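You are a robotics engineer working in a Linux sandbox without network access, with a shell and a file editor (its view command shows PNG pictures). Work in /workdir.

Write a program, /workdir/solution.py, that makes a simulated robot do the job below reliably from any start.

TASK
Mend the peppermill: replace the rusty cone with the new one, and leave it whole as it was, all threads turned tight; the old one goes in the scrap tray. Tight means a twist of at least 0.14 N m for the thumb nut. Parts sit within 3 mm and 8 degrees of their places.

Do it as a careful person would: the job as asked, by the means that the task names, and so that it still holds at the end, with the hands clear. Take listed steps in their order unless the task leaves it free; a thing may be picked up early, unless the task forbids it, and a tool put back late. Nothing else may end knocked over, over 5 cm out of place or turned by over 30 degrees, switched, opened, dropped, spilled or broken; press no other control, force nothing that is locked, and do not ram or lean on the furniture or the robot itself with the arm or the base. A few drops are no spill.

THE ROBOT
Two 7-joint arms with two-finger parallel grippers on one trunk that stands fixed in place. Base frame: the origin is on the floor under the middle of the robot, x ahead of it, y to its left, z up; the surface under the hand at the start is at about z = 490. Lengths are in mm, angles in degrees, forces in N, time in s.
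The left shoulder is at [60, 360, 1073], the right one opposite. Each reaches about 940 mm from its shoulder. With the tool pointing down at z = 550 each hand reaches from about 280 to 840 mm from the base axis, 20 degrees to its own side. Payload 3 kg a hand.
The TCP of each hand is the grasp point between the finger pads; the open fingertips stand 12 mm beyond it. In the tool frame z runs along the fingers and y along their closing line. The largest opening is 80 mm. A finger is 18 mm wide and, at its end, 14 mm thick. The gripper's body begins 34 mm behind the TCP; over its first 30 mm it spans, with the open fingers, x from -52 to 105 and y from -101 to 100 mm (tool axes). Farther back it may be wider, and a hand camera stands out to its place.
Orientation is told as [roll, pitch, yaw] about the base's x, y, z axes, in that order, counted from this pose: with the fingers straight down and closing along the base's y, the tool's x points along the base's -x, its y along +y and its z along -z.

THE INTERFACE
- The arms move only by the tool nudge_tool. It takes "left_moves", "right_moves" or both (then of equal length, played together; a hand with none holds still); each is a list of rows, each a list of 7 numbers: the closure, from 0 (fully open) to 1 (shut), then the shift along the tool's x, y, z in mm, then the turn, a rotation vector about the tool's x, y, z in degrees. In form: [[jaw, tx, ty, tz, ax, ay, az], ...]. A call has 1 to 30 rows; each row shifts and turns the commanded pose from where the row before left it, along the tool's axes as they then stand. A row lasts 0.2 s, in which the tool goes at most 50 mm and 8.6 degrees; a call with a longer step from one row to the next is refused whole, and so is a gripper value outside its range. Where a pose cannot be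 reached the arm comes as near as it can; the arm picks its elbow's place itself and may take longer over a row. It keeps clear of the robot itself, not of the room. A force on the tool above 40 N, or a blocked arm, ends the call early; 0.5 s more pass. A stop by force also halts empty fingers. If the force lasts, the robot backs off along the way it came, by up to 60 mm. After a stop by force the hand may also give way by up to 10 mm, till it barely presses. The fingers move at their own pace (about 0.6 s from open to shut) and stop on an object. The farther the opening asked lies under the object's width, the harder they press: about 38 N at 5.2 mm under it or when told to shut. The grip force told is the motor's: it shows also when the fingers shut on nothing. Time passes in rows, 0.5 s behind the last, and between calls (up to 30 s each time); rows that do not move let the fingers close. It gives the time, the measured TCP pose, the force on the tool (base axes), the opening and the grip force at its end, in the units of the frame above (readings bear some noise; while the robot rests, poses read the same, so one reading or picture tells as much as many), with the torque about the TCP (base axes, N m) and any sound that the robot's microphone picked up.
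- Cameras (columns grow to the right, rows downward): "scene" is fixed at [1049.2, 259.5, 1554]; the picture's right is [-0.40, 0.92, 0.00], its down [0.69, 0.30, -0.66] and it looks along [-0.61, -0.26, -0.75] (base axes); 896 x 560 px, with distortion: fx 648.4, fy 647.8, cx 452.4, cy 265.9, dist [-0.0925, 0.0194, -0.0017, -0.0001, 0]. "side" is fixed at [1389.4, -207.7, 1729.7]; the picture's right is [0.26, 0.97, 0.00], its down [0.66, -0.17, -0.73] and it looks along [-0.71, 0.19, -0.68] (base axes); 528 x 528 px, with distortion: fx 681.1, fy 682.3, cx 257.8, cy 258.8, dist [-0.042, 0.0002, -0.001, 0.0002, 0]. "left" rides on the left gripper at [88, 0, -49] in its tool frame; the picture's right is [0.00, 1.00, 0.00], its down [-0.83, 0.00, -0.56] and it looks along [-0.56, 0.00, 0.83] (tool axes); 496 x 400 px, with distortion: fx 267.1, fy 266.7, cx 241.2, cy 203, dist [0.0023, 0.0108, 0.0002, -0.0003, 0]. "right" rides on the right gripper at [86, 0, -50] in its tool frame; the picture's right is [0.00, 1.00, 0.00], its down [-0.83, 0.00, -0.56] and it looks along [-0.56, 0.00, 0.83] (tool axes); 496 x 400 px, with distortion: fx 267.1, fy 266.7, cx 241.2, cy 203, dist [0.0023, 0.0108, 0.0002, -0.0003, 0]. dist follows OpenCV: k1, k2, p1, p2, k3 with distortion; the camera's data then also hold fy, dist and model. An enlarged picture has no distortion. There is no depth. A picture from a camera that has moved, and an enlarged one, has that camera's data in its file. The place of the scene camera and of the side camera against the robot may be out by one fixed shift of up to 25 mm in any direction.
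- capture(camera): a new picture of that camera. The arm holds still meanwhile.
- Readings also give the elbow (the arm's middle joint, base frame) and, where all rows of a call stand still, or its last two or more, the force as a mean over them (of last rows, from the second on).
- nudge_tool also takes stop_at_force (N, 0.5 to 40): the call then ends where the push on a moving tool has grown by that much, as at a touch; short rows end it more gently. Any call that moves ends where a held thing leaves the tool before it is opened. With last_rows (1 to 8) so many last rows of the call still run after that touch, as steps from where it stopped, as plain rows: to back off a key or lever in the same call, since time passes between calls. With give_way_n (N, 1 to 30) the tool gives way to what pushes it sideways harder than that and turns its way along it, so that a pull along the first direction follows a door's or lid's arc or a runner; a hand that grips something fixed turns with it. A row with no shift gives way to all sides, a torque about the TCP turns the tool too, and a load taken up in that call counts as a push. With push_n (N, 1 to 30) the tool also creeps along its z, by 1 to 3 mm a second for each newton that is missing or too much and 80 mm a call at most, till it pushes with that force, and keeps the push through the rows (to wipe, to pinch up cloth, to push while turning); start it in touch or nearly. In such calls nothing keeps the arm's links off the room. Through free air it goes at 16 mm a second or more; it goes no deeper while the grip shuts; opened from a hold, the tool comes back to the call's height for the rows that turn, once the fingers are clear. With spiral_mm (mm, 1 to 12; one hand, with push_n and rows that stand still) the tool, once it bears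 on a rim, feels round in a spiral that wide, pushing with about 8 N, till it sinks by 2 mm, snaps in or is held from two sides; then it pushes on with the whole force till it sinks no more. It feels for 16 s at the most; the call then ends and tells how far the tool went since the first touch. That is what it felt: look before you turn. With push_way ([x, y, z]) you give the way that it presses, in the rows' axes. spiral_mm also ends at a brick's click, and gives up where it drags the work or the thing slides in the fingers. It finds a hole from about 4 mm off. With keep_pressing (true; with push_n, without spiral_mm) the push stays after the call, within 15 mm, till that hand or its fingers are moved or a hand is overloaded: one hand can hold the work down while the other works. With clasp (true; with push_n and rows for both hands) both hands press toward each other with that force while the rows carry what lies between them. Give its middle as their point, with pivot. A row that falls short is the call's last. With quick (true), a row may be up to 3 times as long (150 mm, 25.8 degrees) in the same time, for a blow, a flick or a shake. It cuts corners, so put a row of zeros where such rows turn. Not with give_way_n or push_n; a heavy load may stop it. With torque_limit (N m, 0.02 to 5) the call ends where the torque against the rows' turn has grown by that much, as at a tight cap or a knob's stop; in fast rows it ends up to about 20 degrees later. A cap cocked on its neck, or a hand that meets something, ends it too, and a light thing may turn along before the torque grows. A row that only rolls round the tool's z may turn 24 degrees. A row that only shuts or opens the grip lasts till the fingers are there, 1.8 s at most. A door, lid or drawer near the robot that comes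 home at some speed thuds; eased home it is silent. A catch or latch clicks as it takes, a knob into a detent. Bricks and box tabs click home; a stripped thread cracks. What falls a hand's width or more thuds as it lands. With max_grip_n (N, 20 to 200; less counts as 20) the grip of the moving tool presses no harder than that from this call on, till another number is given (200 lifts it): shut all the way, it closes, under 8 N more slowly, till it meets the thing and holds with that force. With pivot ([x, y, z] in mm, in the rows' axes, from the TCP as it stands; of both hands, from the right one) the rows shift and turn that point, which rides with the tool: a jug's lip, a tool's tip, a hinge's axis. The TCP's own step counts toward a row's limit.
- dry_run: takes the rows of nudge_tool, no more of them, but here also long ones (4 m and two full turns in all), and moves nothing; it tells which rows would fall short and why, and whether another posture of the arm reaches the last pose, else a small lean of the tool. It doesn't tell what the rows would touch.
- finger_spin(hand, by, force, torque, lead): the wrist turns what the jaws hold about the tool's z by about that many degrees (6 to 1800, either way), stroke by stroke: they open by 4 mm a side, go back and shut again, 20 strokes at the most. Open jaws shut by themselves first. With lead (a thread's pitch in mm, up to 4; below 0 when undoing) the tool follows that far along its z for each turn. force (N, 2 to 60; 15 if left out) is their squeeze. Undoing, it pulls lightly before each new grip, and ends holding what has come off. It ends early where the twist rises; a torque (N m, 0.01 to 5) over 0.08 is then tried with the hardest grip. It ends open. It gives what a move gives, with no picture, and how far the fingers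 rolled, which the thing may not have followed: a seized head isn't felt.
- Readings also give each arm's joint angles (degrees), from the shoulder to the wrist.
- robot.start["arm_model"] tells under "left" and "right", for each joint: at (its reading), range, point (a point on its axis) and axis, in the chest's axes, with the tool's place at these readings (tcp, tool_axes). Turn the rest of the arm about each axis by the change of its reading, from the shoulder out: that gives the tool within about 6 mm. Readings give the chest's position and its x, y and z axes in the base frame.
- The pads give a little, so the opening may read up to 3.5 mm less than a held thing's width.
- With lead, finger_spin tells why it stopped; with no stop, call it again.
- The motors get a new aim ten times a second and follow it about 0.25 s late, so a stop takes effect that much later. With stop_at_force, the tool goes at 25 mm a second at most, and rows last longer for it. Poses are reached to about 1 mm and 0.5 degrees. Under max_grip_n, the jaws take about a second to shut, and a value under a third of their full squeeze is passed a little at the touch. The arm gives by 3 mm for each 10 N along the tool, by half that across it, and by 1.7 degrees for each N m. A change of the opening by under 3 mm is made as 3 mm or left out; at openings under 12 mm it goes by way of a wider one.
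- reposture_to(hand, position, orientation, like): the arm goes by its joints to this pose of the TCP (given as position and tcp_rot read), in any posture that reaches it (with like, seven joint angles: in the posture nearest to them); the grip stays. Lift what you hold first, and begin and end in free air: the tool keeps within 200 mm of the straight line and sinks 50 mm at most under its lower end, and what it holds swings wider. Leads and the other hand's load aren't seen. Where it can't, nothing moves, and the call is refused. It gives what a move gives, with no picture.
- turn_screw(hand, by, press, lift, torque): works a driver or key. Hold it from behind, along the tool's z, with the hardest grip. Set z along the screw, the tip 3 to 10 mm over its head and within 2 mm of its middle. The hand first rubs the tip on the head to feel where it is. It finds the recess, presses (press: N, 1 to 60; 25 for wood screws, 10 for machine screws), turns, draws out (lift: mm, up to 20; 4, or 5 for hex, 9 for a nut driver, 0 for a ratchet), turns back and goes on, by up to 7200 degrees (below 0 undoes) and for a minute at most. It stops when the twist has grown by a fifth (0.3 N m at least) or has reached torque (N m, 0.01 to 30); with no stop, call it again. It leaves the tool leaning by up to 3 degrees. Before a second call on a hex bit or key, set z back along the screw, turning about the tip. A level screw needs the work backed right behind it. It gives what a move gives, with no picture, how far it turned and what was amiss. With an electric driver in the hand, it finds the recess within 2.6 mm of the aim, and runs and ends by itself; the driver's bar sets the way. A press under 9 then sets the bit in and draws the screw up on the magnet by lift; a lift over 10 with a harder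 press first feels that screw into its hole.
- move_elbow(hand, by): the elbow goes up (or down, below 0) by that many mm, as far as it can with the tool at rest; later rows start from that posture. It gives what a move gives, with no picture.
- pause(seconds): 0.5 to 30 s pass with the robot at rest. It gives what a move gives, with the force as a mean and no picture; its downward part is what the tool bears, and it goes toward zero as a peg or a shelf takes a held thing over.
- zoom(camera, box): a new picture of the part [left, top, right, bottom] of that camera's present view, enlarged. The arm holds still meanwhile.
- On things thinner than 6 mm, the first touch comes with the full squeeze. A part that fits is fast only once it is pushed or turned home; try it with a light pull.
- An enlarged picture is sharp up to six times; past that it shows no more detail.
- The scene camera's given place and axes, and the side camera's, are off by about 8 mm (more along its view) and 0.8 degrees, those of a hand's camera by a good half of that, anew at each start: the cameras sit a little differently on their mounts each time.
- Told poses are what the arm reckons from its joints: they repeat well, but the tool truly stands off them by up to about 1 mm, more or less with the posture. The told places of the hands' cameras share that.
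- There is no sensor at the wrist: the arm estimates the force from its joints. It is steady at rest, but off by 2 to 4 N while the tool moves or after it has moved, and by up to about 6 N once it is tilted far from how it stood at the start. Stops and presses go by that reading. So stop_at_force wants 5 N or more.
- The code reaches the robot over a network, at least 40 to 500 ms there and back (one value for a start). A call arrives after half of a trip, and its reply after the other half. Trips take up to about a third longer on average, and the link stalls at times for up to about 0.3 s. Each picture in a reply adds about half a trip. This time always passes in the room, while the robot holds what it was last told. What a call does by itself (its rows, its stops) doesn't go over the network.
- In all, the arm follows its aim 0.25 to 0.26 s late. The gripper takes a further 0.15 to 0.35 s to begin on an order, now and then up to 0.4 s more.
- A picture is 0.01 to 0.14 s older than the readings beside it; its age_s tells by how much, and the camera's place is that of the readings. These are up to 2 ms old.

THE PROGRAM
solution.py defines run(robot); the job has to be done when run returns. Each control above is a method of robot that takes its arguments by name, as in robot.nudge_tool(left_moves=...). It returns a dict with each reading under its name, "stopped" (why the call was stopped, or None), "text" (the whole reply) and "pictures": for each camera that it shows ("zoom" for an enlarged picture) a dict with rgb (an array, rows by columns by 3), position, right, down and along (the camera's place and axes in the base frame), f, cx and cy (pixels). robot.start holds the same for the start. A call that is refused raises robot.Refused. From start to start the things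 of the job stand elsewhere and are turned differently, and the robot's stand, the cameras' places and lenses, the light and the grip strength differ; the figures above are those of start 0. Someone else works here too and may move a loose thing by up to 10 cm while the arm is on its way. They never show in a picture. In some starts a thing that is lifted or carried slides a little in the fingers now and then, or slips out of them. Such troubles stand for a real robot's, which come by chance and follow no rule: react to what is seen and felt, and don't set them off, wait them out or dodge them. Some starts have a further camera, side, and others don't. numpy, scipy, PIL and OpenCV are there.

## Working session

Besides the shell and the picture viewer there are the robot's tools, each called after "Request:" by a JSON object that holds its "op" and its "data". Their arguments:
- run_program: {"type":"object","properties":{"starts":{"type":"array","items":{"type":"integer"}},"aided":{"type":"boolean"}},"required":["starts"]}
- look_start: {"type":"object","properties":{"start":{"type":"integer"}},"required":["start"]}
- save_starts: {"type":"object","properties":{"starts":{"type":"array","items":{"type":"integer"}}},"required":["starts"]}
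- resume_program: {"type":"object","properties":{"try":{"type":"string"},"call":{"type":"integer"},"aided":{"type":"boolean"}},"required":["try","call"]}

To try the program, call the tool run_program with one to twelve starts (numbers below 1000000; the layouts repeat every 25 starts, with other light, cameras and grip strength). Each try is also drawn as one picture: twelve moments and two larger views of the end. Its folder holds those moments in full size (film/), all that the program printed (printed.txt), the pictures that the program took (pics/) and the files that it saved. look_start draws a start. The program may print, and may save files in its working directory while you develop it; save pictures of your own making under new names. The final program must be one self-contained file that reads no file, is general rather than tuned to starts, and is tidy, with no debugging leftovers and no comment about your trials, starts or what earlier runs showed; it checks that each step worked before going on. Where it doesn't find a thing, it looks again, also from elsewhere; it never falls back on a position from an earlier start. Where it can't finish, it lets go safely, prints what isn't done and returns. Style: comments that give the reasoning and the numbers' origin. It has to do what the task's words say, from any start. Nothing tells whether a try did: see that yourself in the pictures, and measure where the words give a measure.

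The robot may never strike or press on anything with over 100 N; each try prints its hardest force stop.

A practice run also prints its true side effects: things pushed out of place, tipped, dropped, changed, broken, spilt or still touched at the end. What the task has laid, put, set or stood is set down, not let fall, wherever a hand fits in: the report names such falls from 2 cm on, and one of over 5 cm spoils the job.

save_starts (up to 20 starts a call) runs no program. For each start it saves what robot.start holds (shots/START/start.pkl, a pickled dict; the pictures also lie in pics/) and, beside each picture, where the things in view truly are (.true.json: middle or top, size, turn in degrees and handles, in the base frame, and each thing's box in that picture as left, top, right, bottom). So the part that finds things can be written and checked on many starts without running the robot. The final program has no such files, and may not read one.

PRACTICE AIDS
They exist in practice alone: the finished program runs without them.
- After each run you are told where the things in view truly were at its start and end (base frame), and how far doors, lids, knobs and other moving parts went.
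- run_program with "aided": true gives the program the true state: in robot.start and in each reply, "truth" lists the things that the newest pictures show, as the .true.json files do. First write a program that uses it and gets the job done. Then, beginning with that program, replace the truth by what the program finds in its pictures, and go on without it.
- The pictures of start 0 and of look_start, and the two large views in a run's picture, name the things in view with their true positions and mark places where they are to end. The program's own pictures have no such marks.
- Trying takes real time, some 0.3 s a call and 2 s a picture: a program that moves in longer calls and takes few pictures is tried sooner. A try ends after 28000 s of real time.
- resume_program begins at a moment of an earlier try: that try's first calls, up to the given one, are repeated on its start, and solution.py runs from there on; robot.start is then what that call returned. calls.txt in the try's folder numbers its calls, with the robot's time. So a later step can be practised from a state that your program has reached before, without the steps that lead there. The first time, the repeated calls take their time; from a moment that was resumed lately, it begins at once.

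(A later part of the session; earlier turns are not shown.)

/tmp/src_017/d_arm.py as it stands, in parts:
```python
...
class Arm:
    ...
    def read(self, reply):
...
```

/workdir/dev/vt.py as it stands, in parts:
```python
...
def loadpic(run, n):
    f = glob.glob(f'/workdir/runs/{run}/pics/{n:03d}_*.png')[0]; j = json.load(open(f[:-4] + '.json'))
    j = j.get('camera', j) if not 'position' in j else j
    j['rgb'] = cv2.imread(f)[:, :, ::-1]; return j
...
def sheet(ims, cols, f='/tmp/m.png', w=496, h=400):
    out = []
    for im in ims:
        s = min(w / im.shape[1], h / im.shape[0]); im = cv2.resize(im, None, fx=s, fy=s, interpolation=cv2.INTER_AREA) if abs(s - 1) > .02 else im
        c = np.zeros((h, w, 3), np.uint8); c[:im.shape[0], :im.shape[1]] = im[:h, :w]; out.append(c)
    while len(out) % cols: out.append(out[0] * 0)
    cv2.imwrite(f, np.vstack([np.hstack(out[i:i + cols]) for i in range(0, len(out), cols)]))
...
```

Request:
{"op": "run_program", "data": {"starts": [20,21,22,24,25,26,27,28,29,30,31,32], "aided": true}}

```text
start 20: the program ran to its end; ended at 410 s after 200 calls; force stops 0; side effects: none; picture: runs/018_start20/film.png
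truly, at the start (base frame, mm): peppermill middle [708.0, 14.0, 866.0], turned -93.0 degrees; new cone middle [737.0, 152.0, 806.0], turned 88.0 degrees; mill bridge middle [712.0, 14.0, 908.0], turned -93.0 degrees; setting wheel middle [712.0, 14.0, 921.0], turned -93.0 degrees; mill crank middle [710.0, -27.0, 946.0], turned -93.0 degrees; thumb nut middle [712.0, 14.0, 951.0], turned -93.0 degrees; rusty cone middle [712.0, 14.0, 894.0], turned -93.0 degrees; scrap tray top [675.0, -178.0, 788.0], turned -90.0 degrees; scrap tray middle [675.0, -178.0, 795.0], turned -90.0 degrees
truly, at the end (base frame, mm): peppermill middle [707.0, 13.0, 866.0], turned -92.0 degrees; new cone middle [712.0, 13.0, 894.0], turned 89.0 degrees; mill bridge middle [712.0, 13.0, 908.0], turned -93.0 degrees; setting wheel middle [652.0, 56.0, 877.0], turned -75.0 degrees; mill crank middle [503.0, -42.0, 789.0], turned -92.0 degrees; thumb nut middle [551.0, 62.0, 781.0], turned 117.0 degrees; rusty cone middle [651.0, -174.0, 810.0], turned -92.0 degrees; scrap tray top [675.0, -178.0, 788.0], turned -90.0 degrees
Trying again: the setting wheel slipped out of the fingers.
Stopped: the hand cannot get at the setting wheel. Not done: put on the setting wheel, put on the crank, screw the thumb nut on tight.

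start 21: the program ran to its end; ended at 716 s after 366 calls; force stops 0; side effects: mill cone old was dropped, not set down; picture: runs/018_start21/film.png
truly, at the start (base frame, mm): peppermill middle [717.0, 37.0, 866.0], turned -78.0 degrees; new cone middle [724.0, 183.0, 806.0], turned -92.0 degrees; mill bridge middle [721.0, 38.0, 908.0], turned -78.0 degrees; setting wheel middle [721.0, 38.0, 921.0], turned -78.0 degrees; mill crank middle [730.0, -1.0, 946.0], turned -78.0 degrees; thumb nut middle [721.0, 38.0, 951.0], turned -78.0 degrees; rusty cone middle [721.0, 38.0, 894.0], turned -78.0 degrees; scrap tray top [678.0, -123.0, 788.0], turned -92.0 degrees; scrap tray middle [678.0, -123.0, 795.0], turned -92.0 degrees
truly, at the end (base frame, mm): peppermill middle [720.0, 35.0, 866.0], turned -78.0 degrees; new cone middle [725.0, 36.0, 894.0], turned -94.0 degrees; mill bridge middle [725.0, 36.0, 908.0], turned -78.0 degrees; setting wheel middle [725.0, 36.0, 921.0], turned -79.0 degrees; mill crank middle [732.0, -4.0, 945.0], turned -79.0 degrees; thumb nut middle [725.0, 36.0, 951.0], turned -106.0 degrees; rusty cone middle [675.0, -131.0, 810.0], turned -57.0 degrees; scrap tray top [678.0, -123.0, 788.0], turned -92.0 degrees
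Trying again: the bridge slipped out of the fingers.
Trying again: the rusty cone slipped out of the fingers.
Trying again: the new cone slipped out of the fingers.
Trying again: the crank slipped out of the fingers.
The mill is mended.

start 22: the program ran to its end; ended at 892 s after 523 calls; force stops 0; side effects: none; picture: runs/018_start22/film.png
truly, at the start (base frame, mm): peppermill middle [770.0, 148.0, 866.0], turned -83.0 degrees; new cone middle [770.0, 343.0, 806.0], turned -66.0 degrees; mill bridge middle [775.0, 149.0, 908.0], turned -83.0 degrees; setting wheel middle [775.0, 149.0, 921.0], turned -83.0 degrees; mill crank middle [779.0, 108.0, 946.0], turned -83.0 degrees; thumb nut middle [775.0, 149.0, 951.0], turned -83.0 degrees; rusty cone middle [775.0, 149.0, 894.0], turned -83.0 degrees; scrap tray top [725.0, -28.0, 788.0], turned -90.0 degrees
truly, at the end (base frame, mm): peppermill middle [768.0, 152.0, 866.0], turned -85.0 degrees; new cone middle [773.0, 152.0, 894.0], turned -68.0 degrees; mill bridge middle [773.0, 152.0, 908.0], turned -85.0 degrees; setting wheel middle [773.0, 152.0, 921.0], turned -92.0 degrees; mill crank middle [808.0, 132.0, 945.0], turned -30.0 degrees; thumb nut middle [773.0, 152.0, 951.0], turned -96.0 degrees; rusty cone middle [723.0, -27.0, 810.0], turned -63.0 degrees; scrap tray top [725.0, -28.0, 788.0], turned -90.0 degrees
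Trying again: the thumb nut slipped out of the fingers.
Trying again: the crank slipped out of the fingers.
Trying again: the rusty cone slipped out of the fingers.
Trying again: the bridge slipped out of the fingers.
Stopped: the crank does not stay in its place. Not done: screw the thumb nut on tight.

start 24: the program ran to its end; ended at 654 s after 351 calls; force stops 0; side effects: none; picture: runs/018_start24/film.png
truly, at the start (base frame, mm): peppermill middle [683.0, 17.0, 866.0], turned -101.0 degrees; new cone middle [760.0, 144.0, 806.0], turned -74.0 degrees; mill bridge middle [688.0, 16.0, 908.0], turned -101.0 degrees; setting wheel middle [688.0, 16.0, 921.0], turned -101.0 degrees; mill crank middle [680.0, -23.0, 946.0], turned -101.0 degrees; thumb nut middle [688.0, 16.0, 951.0], turned -101.0 degrees; rusty cone middle [688.0, 16.0, 894.0], turned -101.0 degrees; scrap tray top [677.0, -154.0, 788.0], turned -75.0 degrees; scrap tray middle [677.0, -154.0, 795.0], turned -75.0 degrees
truly, at the end (base frame, mm): peppermill middle [685.0, 17.0, 866.0], turned -101.0 degrees; new cone middle [689.0, 15.0, 894.0], turned -74.0 degrees; mill bridge middle [690.0, 16.0, 908.0], turned -101.0 degrees; setting wheel middle [689.0, 16.0, 921.0], turned -102.0 degrees; mill crank middle [681.0, -24.0, 945.0], turned -101.0 degrees; thumb nut middle [689.0, 16.0, 951.0], turned -102.0 degrees; rusty cone middle [654.0, -161.0, 810.0], turned -101.0 degrees; scrap tray top [677.0, -155.0, 788.0], turned -75.0 degrees
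truly, parts that move: white mailer front wall turns from 90 (shut) to 0 (open) degrees: 0 at the start, 0 to 0 on the way, 0 at the end
Trying again: the bridge slipped out of the fingers.
Trying again: the crank slipped out of the fingers.
The mill is mended.

start 25: the program did not end by itself; ended at 10857 s after 652 calls; force stops 0; side effects: none; picture: runs/018_start25/film.png
truly, at the start (base frame, mm): peppermill middle [718.0, 46.0, 866.0], turned -69.0 degrees; new cone middle [739.0, 168.0, 806.0], turned -175.0 degrees; mill bridge middle [722.0, 48.0, 908.0], turned -69.0 degrees; setting wheel middle [722.0, 48.0, 921.0], turned -69.0 degrees; mill crank middle [736.0, 10.0, 946.0], turned -69.0 degrees; thumb nut middle [722.0, 48.0, 951.0], turned -69.0 degrees; rusty cone middle [722.0, 48.0, 894.0], turned -69.0 degrees; scrap tray top [683.0, -125.0, 788.0], turned -89.0 degrees; scrap tray middle [683.0, -125.0, 795.0], turned -89.0 degrees; green work board middle [754.0, 35.0, 777.0], turned -89.0 degrees
truly, at the end (base frame, mm): peppermill middle [716.0, 46.0, 866.0], turned -69.0 degrees; new cone middle [739.0, 168.0, 806.0], turned -175.0 degrees; mill bridge middle [720.0, 47.0, 908.0], turned -69.0 degrees; setting wheel middle [721.0, 48.0, 921.0], turned -69.0 degrees; mill crank middle [567.0, -12.0, 783.0], turned -72.0 degrees; thumb nut middle [545.0, 94.0, 781.0], turned 65.0 degrees; rusty cone middle [721.0, 48.0, 894.0], turned -69.0 degrees; scrap tray top [683.0, -125.0, 788.0], turned -89.0 degrees; scrap tray middle [683.0, -125.0, 795.0], turned -89.0 degrees
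Trying again: the thumb nut slipped out of the fingers.
Trying again: the crank slipped out of the fingers.
Trying again: the crank did not stay where it was seen.

start 26: the program ran to its end; ended at 793 s after 295 calls; force stops 0; side effects: none; picture: runs/018_start26/film.png
truly, at the start (base frame, mm): peppermill middle [759.0, 104.0, 866.0], turned -114.0 degrees; new cone middle [765.0, 272.0, 806.0], turned -56.0 degrees; mill bridge middle [763.0, 102.0, 908.0], turned -114.0 degrees; setting wheel middle [763.0, 102.0, 921.0], turned -114.0 degrees; mill crank middle [747.0, 65.0, 946.0], turned -114.0 degrees; thumb nut middle [763.0, 102.0, 951.0], turned -114.0 degrees; rusty cone middle [763.0, 102.0, 894.0], turned -114.0 degrees; scrap tray top [729.0, -72.0, 788.0], turned -90.0 degrees; scrap tray middle [729.0, -72.0, 795.0], turned -90.0 degrees
truly, at the end (base frame, mm): peppermill middle [759.0, 104.0, 866.0], turned -114.0 degrees; new cone middle [753.0, 131.0, 903.0], turned -44.0 degrees; mill bridge middle [491.0, 135.0, 776.0], turned -114.0 degrees; setting wheel middle [587.0, 231.0, 775.0], turned -114.0 degrees; mill crank middle [538.0, 49.0, 789.0], turned -115.0 degrees; thumb nut middle [604.0, 151.0, 781.0], turned 97.0 degrees; rusty cone middle [709.0, -71.0, 810.0], turned -154.0 degrees; scrap tray top [729.0, -72.0, 788.0], turned -90.0 degrees
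Trying again: the thumb nut slipped out of the fingers.
Trying again: the crank slipped out of the fingers.
Trying again: the new cone slipped out of the fingers.
Stopped: the new cone was not found. Not done: put on the new cone, put on the bridge, put on the setting wheel, put on the crank, screw the thumb nut on tight.

start 27: the program ran to its end; ended at 555 s after 262 calls; force stops 0; side effects: none; picture: runs/018_start27/film.png
truly, at the start (base frame, mm): peppermill middle [767.0, 52.0, 866.0], turned -72.0 degrees; new cone middle [708.0, 185.0, 806.0], turned -11.0 degrees; mill bridge middle [771.0, 54.0, 908.0], turned -72.0 degrees; setting wheel middle [771.0, 54.0, 921.0], turned -72.0 degrees; mill crank middle [784.0, 15.0, 946.0], turned -72.0 degrees; thumb nut middle [771.0, 54.0, 951.0], turned -72.0 degrees; rusty cone middle [771.0, 54.0, 894.0], turned -72.0 degrees; scrap tray top [700.0, -100.0, 788.0], turned -83.0 degrees; scrap tray middle [700.0, -100.0, 795.0], turned -83.0 degrees
truly, at the end (base frame, mm): peppermill middle [768.0, 53.0, 866.0], turned -72.0 degrees; new cone middle [771.0, 55.0, 894.0], turned -12.0 degrees; mill bridge middle [772.0, 55.0, 908.0], turned -71.0 degrees; setting wheel middle [772.0, 55.0, 921.0], turned -72.0 degrees; mill crank middle [784.0, 16.0, 944.0], turned -72.0 degrees; thumb nut middle [661.0, 69.0, 795.0], turned 32.0 degrees; rusty cone middle [698.0, -99.0, 810.0], turned -111.0 degrees; scrap tray top [701.0, -100.0, 788.0], turned -83.0 degrees
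Trying again: the crank slipped out of the fingers.
Trying again: the bridge slipped out of the fingers.
Trying again: the thumb nut slipped out of the fingers.
Stopped: the hand cannot get at the thumb nut. Not done: screw the thumb nut on tight.

start 28: the program did not end by itself; ended at 208 s after 110 calls; force stops 0; side effects: none; picture: runs/018_start28/film.png
truly, at the start (base frame, mm): peppermill middle [763.0, 181.0, 866.0], turned -95.0 degrees; new cone middle [743.0, 315.0, 806.0], turned 7.0 degrees; mill bridge middle [767.0, 181.0, 908.0], turned -95.0 degrees; setting wheel middle [767.0, 181.0, 921.0], turned -95.0 degrees; mill crank middle [763.0, 141.0, 946.0], turned -95.0 degrees; thumb nut middle [767.0, 181.0, 951.0], turned -95.0 degrees; rusty cone middle [767.0, 181.0, 894.0], turned -95.0 degrees; scrap tray top [685.0, -24.0, 788.0], turned -89.0 degrees; scrap tray middle [685.0, -24.0, 795.0], turned -89.0 degrees; green work board middle [756.0, 135.0, 777.0], turned -89.0 degrees
truly, at the end (base frame, mm): peppermill middle [763.0, 182.0, 866.0], turned -95.0 degrees; new cone middle [743.0, 315.0, 806.0], turned 7.0 degrees; mill bridge middle [767.0, 181.0, 908.0], turned -95.0 degrees; setting wheel middle [768.0, 181.0, 921.0], turned -95.0 degrees; mill crank middle [606.0, 15.0, 790.0], turned 63.0 degrees; thumb nut middle [559.0, 213.0, 781.0], turned -65.0 degrees; rusty cone middle [767.0, 181.0, 894.0], turned -95.0 degrees; scrap tray top [684.0, -25.0, 788.0], turned -88.0 degrees; green work board middle [756.0, 135.0, 777.0], turned -89.0 degrees; scrap tray middle [684.0, -25.0, 795.0], turned -88.0 degrees
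Trying again: the crank slipped out of the fingers.

start 29: the program ran to its end; ended at 374 s after 200 calls; force stops 0; side effects: none; picture: runs/018_start29/film.png
truly, at the start (base frame, mm): peppermill middle [792.0, 163.0, 866.0], turned -89.0 degrees; new cone middle [829.0, 389.0, 782.0], turned -2.0 degrees; mill bridge middle [796.0, 164.0, 908.0], turned -89.0 degrees; setting wheel middle [796.0, 164.0, 921.0], turned -89.0 degrees; mill crank middle [797.0, 123.0, 945.0], turned -89.0 degrees; thumb nut middle [796.0, 164.0, 951.0], turned -89.0 degrees; rusty cone middle [796.0, 164.0, 894.0], turned -89.0 degrees; scrap tray top [775.0, -28.0, 788.0], turned -90.0 degrees; scrap tray middle [775.0, -28.0, 795.0], turned -90.0 degrees
truly, at the end (base frame, mm): peppermill middle [792.0, 165.0, 866.0], turned -89.0 degrees; new cone middle [829.0, 389.0, 782.0], turned -2.0 degrees; mill bridge middle [797.0, 165.0, 908.0], turned -89.0 degrees; setting wheel middle [797.0, 165.0, 921.0], turned -89.0 degrees; mill crank middle [798.0, 124.0, 944.0], turned -88.0 degrees; thumb nut middle [772.0, 169.0, 899.0], turned -93.0 degrees; rusty cone middle [797.0, 165.0, 894.0], turned -89.0 degrees; scrap tray top [775.0, -28.0, 788.0], turned -90.0 degrees
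Trying again: the thumb nut slipped out of the fingers.
Stopped: the thumb nut was not found. Not done: take off the thumb nut, take off the crank, take off the setting wheel, take off the bridge, put the rusty cone in the tray, put on the new cone, put on the bridge, put on the setting wheel, put on the crank, screw the thumb nut on tight.

start 30: the program did not end by itself; ended at 276 s after 148 calls; force stops 0; side effects: none; picture: runs/018_start30/film.png
truly, at the start (base frame, mm): peppermill middle [805.0, 150.0, 866.0], turned -110.0 degrees; new cone middle [724.0, 280.0, 806.0], turned -92.0 degrees; mill bridge middle [810.0, 149.0, 908.0], turned -110.0 degrees; setting wheel middle [810.0, 149.0, 921.0], turned -110.0 degrees; mill crank middle [796.0, 111.0, 946.0], turned -110.0 degrees; thumb nut middle [810.0, 149.0, 951.0], turned -110.0 degrees; rusty cone middle [810.0, 149.0, 894.0], turned -110.0 degrees; scrap tray top [677.0, -27.0, 788.0], turned -92.0 degrees; scrap tray middle [677.0, -27.0, 795.0], turned -92.0 degrees
truly, at the end (base frame, mm): peppermill middle [805.0, 150.0, 866.0], turned -110.0 degrees; new cone middle [711.0, 292.0, 806.0], turned -97.0 degrees; mill bridge middle [705.0, 228.0, 790.0], turned -122.0 degrees; setting wheel middle [554.0, 85.0, 775.0], turned -154.0 degrees; mill crank middle [550.0, 299.0, 789.0], turned 71.0 degrees; thumb nut middle [554.0, 181.0, 781.0], turned 145.0 degrees; rusty cone middle [809.0, 148.0, 894.0], turned -110.0 degrees; scrap tray top [677.0, -27.0, 788.0], turned -92.0 degrees; green work board middle [758.0, 128.0, 777.0], turned -92.0 degrees; scrap tray middle [677.0, -27.0, 795.0], turned -92.0 degrees
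Trying again: the setting wheel slipped out of the fingers.
Trying again: the bridge slipped out of the fingers.

start 31: the program did not end by itself; ended at 272 s after 133 calls; force stops 0; side effects: none; picture: runs/018_start31/film.png
truly, at the start (base frame, mm): peppermill middle [762.0, 12.0, 866.0], turned -74.0 degrees; new cone middle [799.0, 134.0, 806.0], turned -72.0 degrees; mill bridge middle [766.0, 14.0, 908.0], turned -74.0 degrees; setting wheel middle [766.0, 14.0, 921.0], turned -73.0 degrees; mill crank middle [778.0, -25.0, 945.0], turned -73.0 degrees; thumb nut middle [766.0, 14.0, 951.0], turned -74.0 degrees; rusty cone middle [766.0, 14.0, 894.0], turned -74.0 degrees; scrap tray top [742.0, -129.0, 788.0], turned -84.0 degrees; scrap tray middle [742.0, -129.0, 795.0], turned -84.0 degrees
truly, at the end (base frame, mm): peppermill middle [759.0, 15.0, 866.0], turned -72.0 degrees; new cone middle [799.0, 134.0, 806.0], turned -72.0 degrees; mill bridge middle [510.0, -33.0, 776.0], turned -73.0 degrees; setting wheel middle [606.0, -51.0, 775.0], turned 108.0 degrees; mill crank middle [536.0, 98.0, 789.0], turned -162.0 degrees; thumb nut middle [589.0, 31.0, 781.0], turned 134.0 degrees; rusty cone middle [763.0, 16.0, 894.0], turned -72.0 degrees; scrap tray top [742.0, -129.0, 788.0], turned -84.0 degrees; scrap tray middle [742.0, -129.0, 795.0], turned -84.0 degrees; green work board middle [800.0, 36.0, 777.0], turned -84.0 degrees
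Trying again: the bridge slipped out of the fingers.

start 32: the program ran to its end; ended at 528 s after 272 calls; force stops 0; side effects: none; picture: runs/018_start32/film.png
truly, at the start (base frame, mm): peppermill middle [725.0, 119.0, 866.0], turned -63.0 degrees; new cone middle [708.0, 250.0, 806.0], turned -168.0 degrees; mill bridge middle [729.0, 121.0, 908.0], turned -63.0 degrees; setting wheel middle [729.0, 121.0, 921.0], turned -63.0 degrees; mill crank middle [747.0, 86.0, 946.0], turned -63.0 degrees; thumb nut middle [729.0, 121.0, 951.0], turned -63.0 degrees; rusty cone middle [729.0, 122.0, 894.0], turned -63.0 degrees; scrap tray top [638.0, -58.0, 788.0], turned -88.0 degrees; scrap tray middle [638.0, -58.0, 795.0], turned -88.0 degrees
truly, at the end (base frame, mm): peppermill middle [724.0, 121.0, 866.0], turned -62.0 degrees; new cone middle [728.0, 122.0, 894.0], turned -168.0 degrees; mill bridge middle [727.0, 123.0, 908.0], turned -63.0 degrees; setting wheel middle [685.0, 142.0, 910.0], turned 40.0 degrees; mill crank middle [471.0, 53.0, 789.0], turned -149.0 degrees; thumb nut middle [504.0, 153.0, 781.0], turned -129.0 degrees; rusty cone middle [637.0, -58.0, 810.0], turned -2.0 degrees; scrap tray top [639.0, -58.0, 788.0], turned -88.0 degrees
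Trying again: the thumb nut slipped out of the fingers.
Trying again: the arm was stopped: stopped in row 4 (left hand): the force on the tool changed by as much as was asked; the commanded pose now lies on the row's line, as far along as the tool got.
Trying again: the setting wheel slipped out of the fingers.
Trying again: the rusty cone slipped out of the fingers.
Trying again: the setting wheel slipped out of the fingers.
Stopped: the hand cannot get at the setting wheel. Not done: put on the setting wheel, put on the crank, screw the thumb nut on tight.
```

```bash
cd /workdir; for s in 20 21 22 24 25 26 27 28 29 30 31 32; do echo "== $s"; grep -h "INJECT\| DO \|FAILURE\|SETBACK" runs/018_start$s/log.txt | awk '/INJECT/{f=1} f' | grep -v "slipped\|DO pick_up" | sed 's/ at / /; s/DO //; s/^[0-9]*|[0-9]* //; s/find_lost.*//' | grep . | tr '\n' ';' | cut -c1-600; echo; done
```

```text
== 20
INJECT setting wheel 9 of 15 [-43.7   32.24 190.  ];search setting wheel;FAILURE the hand cannot get the setting wheel;unload;

== 21
INJECT bridge 9 of 19 [-275.23   50.17  198.5 ];search bridge;INJECT rusty cone 6 of 14 [ -46.66 -159.17  229.  ];search rusty cone;INJECT new cone 0 of 13 [ -0.32 147.5  127.19];search new cone;INJECT crank 4 of 14 [-196.03  -30.03  191.29];search crank;unload;

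== 22
INJECT thumb nut 9 of 21 [-154.13   27.45  191.45];search thumb nut;INJECT crank 20 of 24 [-175.45  112.49   49.75];search crank;INJECT rusty cone 12 of 15 [ -49.7  -177.1   139.11];search rusty cone;INJECT bridge 4 of 16 [-287.92  -31.46  191.75];search bridge;FAILURE the crank does not stay in its place;unload;

== 24
INJECT bridge 4 of 15 [-241.12   96.49  191.94];search bridge;INJECT crank 2 of 14 [-208.92  -14.58  169.4 ];search crank;unload;

== 25
INJECT thumb nut 6 of 38 [-45.38  16.73 191.47];search thumb nut;unload;stand_up thumb nut;INJECT crank 14 of 17 [-192.25  -30.9    49.69];search crank;search crank;search crank;search crank;search crank;search crank;SETBACK the crank did not stay where it was seen;search crank;search crank;search crank;

== 26
INJECT thumb nut 14 of 21 [-159.86   48.43  138.59];search thumb nut;INJECT crank 9 of 17 [-207.93  -14.48  179.03];search crank;INJECT new cone 9 of 13 [  0.12   0.1  221.46];search new cone;FAILURE the new cone was not found;unload;

== 27
INJECT crank 13 of 24 [-214.12  107.29  197.5 ];search crank;INJECT bridge 13 of 16 [  0.2   -0.63 191.51];INJECT thumb nut 11 of 15 [  0.    0.  195.5];search thumb nut;FAILURE the hand cannot get the thumb nut;unload;

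== 28
INJECT crank 3 of 19 [-47.95  24.11 197.5 ];search crank;

== 29
INJECT thumb nut 0 of 21 [-20.04   3.79 191.65];search thumb nut;FAILURE the thumb nut was not found;unload;

== 30
INJECT setting wheel 14 of 18 [-255.23  -63.03   49.1 ];search setting wheel;INJECT bridge 5 of 24 [-47.01  74.84 198.5 ];search bridge;

== 31
INJECT bridge 11 of 18 [-253.38  -50.06  143.2 ];search bridge;

== 32
INJECT thumb nut 8 of 43 [-62.54   8.89 191.7 ];search thumb nut;unload;SETBACK the arm was stopped: stopped in row 4 (left hand): the force on the tool changed by as much as was asked; the commanded pose now lies on the row's line, as far along as the tool got;INJECT setting wheel 15 of 18 [-238.64  110.93   49.89];search setting wheel;INJECT rusty cone 0 of 16 [  0.   0. 229.];INJECT setting wheel 14 of 19 [-12.72   5.38 190.15];search setting wheel;FAILURE the hand cannot get the setting wheel;unload;
```

```bash
cd /workdir && for s in 28 30 31; do echo "== $s"; tail -12 runs/018_start$s/log.txt | sed -e "s/, / /g" | cut -c1-170; ls runs/018_start$s | tr '\n' ' '; done; echo == 25; awk '/INJECT crank/{f=1} f' runs/018_start25/log.txt | grep -v " N[0-9]* \|RESID" | awk '!/see_lying/ || $5>0.4' | head -24 | cut -c1-150
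```

```text
== 28
102|196  N6  [687.4 221.6 981.9] [-0.6 -1.0 -109.6] F [2.3 -0.7 -0.6] Tz 0.02 o 32.7 0.0 
103|197  N1  [687.2 221.5 981.8] [-0.7 -1.0 -109.6] F [1.0 -0.4 0.0] Tz 0.01 o 0.0 26.5 
103|197 RESID [  49.4   149.05 -151.49] 2.54
103|197 SETBACK the crank slipped out of the fingers
103|197 DO find_lost crank
104|199  N1  [687.2 221.5 981.8] [-0.7 -1.0 -109.6] F [1.0 -0.4 0.0] Tz 0.0 o 39.9 0.0 
105|203  N19  [767.8 181.7 1022.0] [0.2 0.2 -14.4] F [0.9 -0.8 -1.4] Tz 0.02 o 39.9 0.0 
105|203 RESID [-0.31  0.27  0.65] 0.28
106|203 SEE see_mill MILL 0.68 [767.66 181.44 784.54 y85.0 t0.0] 0.5s
107|203 SEE see_on_spindle CRANK 0.12 [767.31 181.19 925.24 y-154.3 t0.3] 5.3s
107|203 DO search crank
108|207  N9  [687.0 221.6 1084.3] [0.2 0.0 -12.5] F [0.8 -1.2 -0.3] Tz 0.0 o 39.9 0.1 
calls.txt film film.png log.txt pics printed.txt solution.py == 30
142|266 SEE tight BRIDGE 0.76 [809.63 146.88 952.91 y69.6 t0.6]
142|266 SEE see_hold BRIDGE 0.77 [809.47 146.47 952.66 y69.6 t0.7] 1.1s
142|266 HOLD bridge [ -0.46  -0.03  -0.24 179.88  -0.1   -0.2 ] -> [ -1.15   0.67   0.38 179.99  -0.62  -0.01]
142|266 INJECT bridge 5 of 24 at [-47.01  74.84 198.5 ]
143|269  N8  [748.6 245.0 982.8] [-0.1 0.0 -76.5] F [-0.3 -0.3 -0.1] Tz -0.05 o 37.5 0.1 
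144|270  N1  [748.7 244.5 983.2] [-0.1 0.1 -76.6] F [0.0 -0.1 -0.3] Tz -0.16 o 0.0 24.5 
144|270 RESID [-148.2  -115.22 -149.07] 0.49
144|270 SETBACK the bridge slipped out of the fingers
144|270 DO find_lost bridge
145|272  N1  [748.7 244.5 983.2] [-0.1 0.1 -76.6] F [0.0 -0.1 -0.3] Tz -0.15 o 40.0 0.1 
145|272 DO search bridge
146|276  N17  [748.7 244.4 1084.5] [-0.2 -0.1 -9.5] F [0.0 -0.2 -0.1] Tz -0.15 o 40.0 0.0 
calls.txt film film.png log.txt pics printed.txt solution.py == 31
127|260 SEE tight BRIDGE 0.75 [763.19 15.70 952.78 y107.6 t0.2]
127|260 SEE see_hold BRIDGE 0.75 [763.34 15.26 952.55 y107.7 t0.5] 1.0s
127|260 HOLD bridge [ -0.05  -0.03  -0.14 179.9    0.    -0.2 ] -> [ -0.74   0.15   0.52 179.86  -0.18  -0.26]
127|260 INJECT bridge 11 of 18 at [-253.38  -50.06  143.2 ]
128|265  N14  [509.2 -33.9 889.5] [-0.2 0.2 -72.5] F [0.2 -0.3 0.0] Tz -0.09 o 37.4 0.1 ['heard: thud']
129|266  N1  [509.2 -33.6 889.8] [-0.1 0.2 -72.5] F [0.2 0.2 -0.3] Tz -0.07 o 0.0 26.6 
129|266 RESID [  0.12  -0.68 -54.24] 0.17
129|266 SETBACK the bridge slipped out of the fingers
129|266 DO find_lost bridge
130|268  N1  [509.2 -33.6 889.8] [-0.1 0.2 -72.5] F [0.2 0.2 -0.3] Tz -0.07 o 40.0 0.0 
130|268 DO search bridge
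131|271  N14  [509.0 -33.7 1084.2] [0.0 0.0 -41.4] F [0.2 -1.2 -0.1] Tz -0.02 o 40.0 0.1 
calls.txt film film.png log.txt pics printed.txt solution.py == 25
153|311 INJECT crank 14 of 17 at [-192.25  -30.9    49.69]
155|318 SETBACK the crank slipped out of the fingers
155|318 DO find_lost crank
156|319 DO search crank
159|323 SEE see_lying CRANK 0.43 [538.52 19.26 782.28 y-74.1 t86.1] 96.7s
165|323 SEE see_lying CRANK 0.60 [673.71 103.20 796.45 y19.7 t82.1] 12.4s
165|323 SEE see_lying CRANK 0.70 [720.31 119.13 796.42 y-158.7 t82.4] 11.4s
166|323 SEE see_lying CRANK 0.47 [666.47 107.35 796.39 y21.0 t82.5] 10.3s
166|323 SEE see_lying CRANK 0.69 [719.71 118.89 796.43 y-158.5 t82.9] 10.0s
169|572 SEE see_lying CRANK 0.44 [533.37 18.90 782.41 y-71.6 t84.0] 21.7s
170|572 SEE see_lying CRANK 0.43 [533.46 18.89 782.39 y-71.7 t84.2] 19.7s
178|761 SEE see_lying CRANK 0.44 [537.49 17.86 782.39 y-72.3 t87.4] 18.9s
184|858 SEE see_lying CRANK 0.52 [245.49 428.50 782.58 y-14.1 t92.1] 19.7s
184|858 SEE see_lying CRANK 0.43 [240.34 443.77 782.51 y-18.4 t87.7] 18.1s
185|858 SEE see_close CRANK 0.21 [244.77 429.20 782.40 y-14.0 t83.9] 0.3s
211|1511 SEE see_lying CRANK 0.42 [329.01 -165.34 782.32 y103.9 t89.7] 16.6s
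228|1888 SEE see_lying CRANK 0.47 [678.32 9.97 796.38 y112.7 t85.0] 9.8s
228|1888 SEE see_lying CRANK 0.48 [660.12 1.26 796.50 y-68.3 t91.1] 9.3s
236|2137 SEE see_lying CRANK 0.55 [533.90 17.88 782.72 y-71.2 t81.1] 29.4s
237|2137 SEE see_close CRANK 0.49 [533.77 17.96 782.80 y-72.1 t80.3] 0.3s
237|2137 DO pick_up crank
239|2174 SEE see_close CRANK 0.41 [534.20 24.57 782.36 y-71.6 t87.9] 0.3s
239|2174 DO search crank
242|2178 SEE see_lying CRANK 0.47 [538.52 19.27 782.30 y-74.2 t85.9] 18.7s
```

```bash
cd /workdir && for s in 28 30 31 25; do tail -3 runs/018_start$s/calls.txt | cut -c1-200; ls -la --time-style=full-iso runs/018_start$s/log.txt runs/018_start$s/calls.txt | awk '{print $6,$7,$9}'; ls -t runs/018_start$s/pics | head -2; done; ps aux --sort=-%cpu | head -5 | cut -c1-150; nproc; free -g; for s in 20 21 22 24 26 27 29 32; do echo -n "$s: "; grep -o "see_lying.* [0-9.]*s$" runs/018_start$s/log.txt | awk '{t=$NF+0; s+=t; if(t>m)m=t; n++} END{print n, s/n, m}'; done
```

```text
108 207.3 s nudge_tool
109 207.5 s zoom
110 207.7 s zoom
1970-01-01 00:00:00.000000000 runs/018_start28/calls.txt
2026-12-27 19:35:52.875205305 runs/018_start28/log.txt
000_left.json
000_left.png
146 276.0 s nudge_tool
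147 276.1 s zoom
148 276.3 s zoom
1970-01-01 00:00:00.000000000 runs/018_start30/calls.txt
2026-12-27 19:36:52.659862528 runs/018_start30/log.txt
000_left.json
000_left.png
131 271.3 s nudge_tool
132 271.6 s zoom
133 272.0 s zoom
1970-01-01 00:00:00.000000000 runs/018_start31/calls.txt
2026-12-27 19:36:57.011862712 runs/018_start31/log.txt
000_left.json
000_left.png
650 10796.0 s zoom
651 10826.3 s zoom
652 10856.7 s zoom
1970-01-01 00:00:00.000000000 runs/018_start25/calls.txt
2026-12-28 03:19:09.497032422 runs/018_start25/log.txt
000_left.json
000_left.png
USER       PID %CPU %MEM    VSZ   RSS TTY      STAT START   TIME COMMAND
root      4742  0.2  0.0      0     0 ?        I    Dec27   1:22 [kdamond.0]
root         1  0.2  0.3  65584 13576 ?        S<Ll Dec27   1:44 /process_api --firecracker-init --addr 0.0.0.0:2024 --max-ws-buffer-size 32768 --bloc
root        15  0.0  0.0      0     0 ?        I    Dec27   0:31 [rcu_preempt]
2
               total        used        free      shared  buff/cache   available
Mem:               3           0           3           0           0           3
Swap:              0           0           0
20: 5 5.4 19
21: 12 26.1 61.5
22: 13 24.5385 83.8
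24: 8 29.1875 47.9
26: 157 3.89108 75.6
27: 9 20.2111 66.6
29: 234 1.40983 23.1
32: 30 2.08333 39.9
```

```bash
cd /workdir && cat dev/vt.py; ls runs/018_start25/pics | sed -n '1,12p' | tr '\n' ' '; ls runs/018_start25/pics | wc -l; du -sh runs; df -h /workdir | tail -1; cat runs/018_start25/pics/159_zoom.json 2>/dev/null | head -c 900
```

```text
import sys, json, glob, pickle, time
exec(''.join(open(f'/workdir/src/{n}.py').read() for n in ('a_geometry', 'b_models', 'b2_parts', 'c_vision', 'd_arm', 'e_eyes')))
np.set_printoptions(suppress=True, precision=2, linewidth=170)
def loadpic(run, n):
    f = glob.glob(f'/workdir/runs/{run}/pics/{n:03d}_*.png')[0]; j = json.load(open(f[:-4] + '.json'))
    j = j.get('camera', j) if not 'position' in j else j
    j['rgb'] = cv2.imread(f)[:, :, ::-1]; return j
def draw(view, items, label=''):
    im = view.rgb[:, :, ::-1].copy()
    for shape, pose in items:
        P, uv, n = view.outline(shape, inv(view.pose) @ pose)
        if not len(P): continue
        s = view.scale(apply(pose, shape.middle)); tol = 2 * max(0.15 * s, .5)
        off, w = view.edges_near(uv, n, max(.4 * s, 1.6))
        for u, o, ww in zip(uv, off, w):
            cv2.circle(im, tuple(np.round(u * 8).astype(int).clip(-9999, 9999).tolist()), 9, (0, 255, 0) if ww > .4 and abs(o) < tol else (0, 0, 255), -1, cv2.LINE_AA, 3)
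    cv2.putText(im, label, (4, 16), 0, .5, (255, 0, 255), 2)
    return im
def sheet(ims, cols, f='/tmp/m.png', w=496, h=400):
    out = []
    for im in ims:
        s = min(w / im.shape[1], h / im.shape[0]); im = cv2.resize(im, None, fx=s, fy=s, interpolation=cv2.INTER_AREA) if abs(s - 1) > .02 else im
        c = np.zeros((h, w, 3), np.uint8); c[:im.shape[0], :im.shape[1]] = im[:h, :w]; out.append(c)
    while len(out) % cols: out.append(out[0] * 0)
    cv2.imwrite(f, np.vstack([np.hstack(out[i:i + cols]) for i in range(0, len(out), cols)]))
def ypr(p): return np.r_[p[:3, 3], bearing(p[:3, 0]), tilt(p)]
def load(run): return pickle.load(open(f'/workdir/runs/{run}/log.pkl', 'rb'))
def mkview(e, screens=True):
    pic = dict(e['pic']); pic['rgb'] = cv2.imdecode(pic['rgb'], 1); v = View(pic, e['error'])
    if screens: v.screens = [(Shape(4.0, *finger_blocks(e['opening'])) if n == 'FINGERS' else globals()[n], p) for n, p in e['screens']]
    return v
def multifit(V, shape, pose, spread, reaches=(3, 2, 1.5, 1, .6, .4)):
    x, s = fit([(v, shape) for v in V], lambda x: [inv(v.pose) @ varied(pose, x) for v in V], spread, reaches)
    return s, varied(pose, x)
000_left.json 000_left.png 000_right.json 000_right.png 000_scene.json 000_scene.png 000_side.json 000_side.png 003_left.json 003_left.png 004_zoom.json 004_zoom.png 950
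2.2G	runs
/dev/vda        252G  3.8G   78G   5% /
```

```bash
cd /workdir && grep CAL runs/018_start25/log.txt; ls runs/018_start25/pics | grep "^15[5-9]\|^23[6-9]" | tr '\n' ' '; cat > /tmp/a.py <<'E'
exec(open('/workdir/dev/vt.py').read())
ims=[cv2.cvtColor(np.ascontiguousarray(loadpic('018_start25',n)['rgb']),cv2.COLOR_RGB2BGR) for n in (158,159,236,237,239,165)]
print([i.shape for i in ims])
sheet(ims,3)
E
python3 /tmp/a.py
```

```text
16|39 CAL [ 0.87 -1.    8.12] [-0.43 -0.45 -0.55] [721.42 47.14 784.75 y21.2 t0.0]
236_zoom.json 236_zoom.png 238_zoom.json 238_zoom.png Traceback (most recent call last):
  File "/tmp/a.py", line 2, in <module>
    ims=[cv2.cvtColor(np.ascontiguousarray(loadpic('018_start25',n)['rgb']),cv2.COLOR_RGB2BGR) for n in (158,159,236,237,239,165)]
                                           ~~~~~~~^^^^^^^^^^^^^^^^^
  File "<string>", line 5, in loadpic
IndexError: list index out of range
```

View /tmp/m.png

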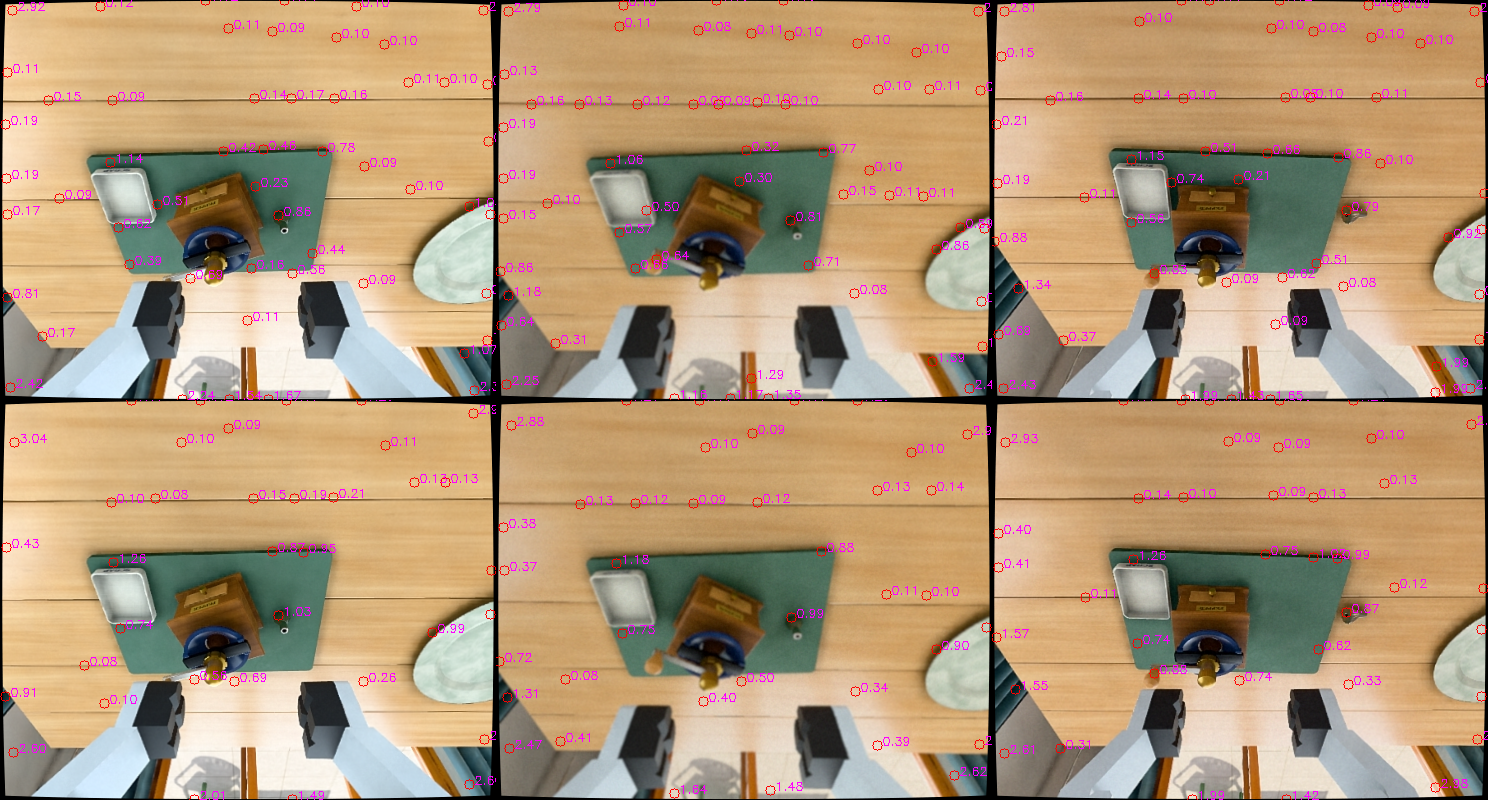

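```bash
cd /workdir; free -m; nproc; wc -l src/*.py dev/*.py dev/*.sh; ls runs | tail -30; ps aux --sort=-rss | head -5
```

```text
               total        used        free      shared  buff/cache   available
Mem:            3984         344        3242          13         621        3640
Swap:              0           0           0
2
   187 src/a_geometry.py
    61 src/b2_parts.py
    68 src/b_models.py
   212 src/c_vision.py
   119 src/d_arm.py
   400 src/e_eyes.py
   618 src/f_job.py
    67 dev/base.py
    82 dev/debug.py
    25 dev/e1.py
    20 dev/e2.py
    47 dev/e3.py
    44 dev/e4.py
    27 dev/e5.py
    22 dev/e6.py
    32 dev/e7.py
    23 dev/e8.py
    68 dev/meas.py
    50 dev/meas2.py
    32 dev/meas3.py
    11 dev/mont.py
    48 dev/p1.py
    12 dev/p2.py
    18 dev/p3.py
    24 dev/p4.py
    14 dev/sub.py
    12 dev/t1.py
     5 dev/t2.py
    35 dev/t3.py
    45 dev/t4.py
    46 dev/t5.py
    34 dev/vt.py
     2 dev/build.sh
     3 dev/lg.sh
  2513 total
016_start0
016_start1
016_start2
016_start4
016_start6
016_start8
017_start11
017_start12
017_start13
017_start14
017_start15
017_start17
017_start18
017_start19
017_start23
017_start5
017_start7
017_start9
018_start20
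018_start21
018_start22
018_start24
018_start25
018_start26
018_start27
018_start28
018_start29
018_start30
018_start31
018_start32
USER       PID %CPU %MEM    VSZ   RSS TTY      STAT START   TIME COMMAND
root         1  0.2  0.3  65584 13580 ?        S<Ll Dec27   1:44 /process_api --firecracker-init --addr 0.0.0.0:2024 --max-ws-buffer-size 32768 --block-local-connections --log-vsock-port 5002 --control-vsock-port 5001 --listen-vsock-port 2024 --tcp-readiness-only --auth-required
agent     5395  0.0  0.1   7112  4188 ?        R    03:25   0:00 ps aux --sort=-rss
agent      445  0.0  0.0   6068  3544 ?        Ss   Dec27   0:00 bash /dev/fd/3
```

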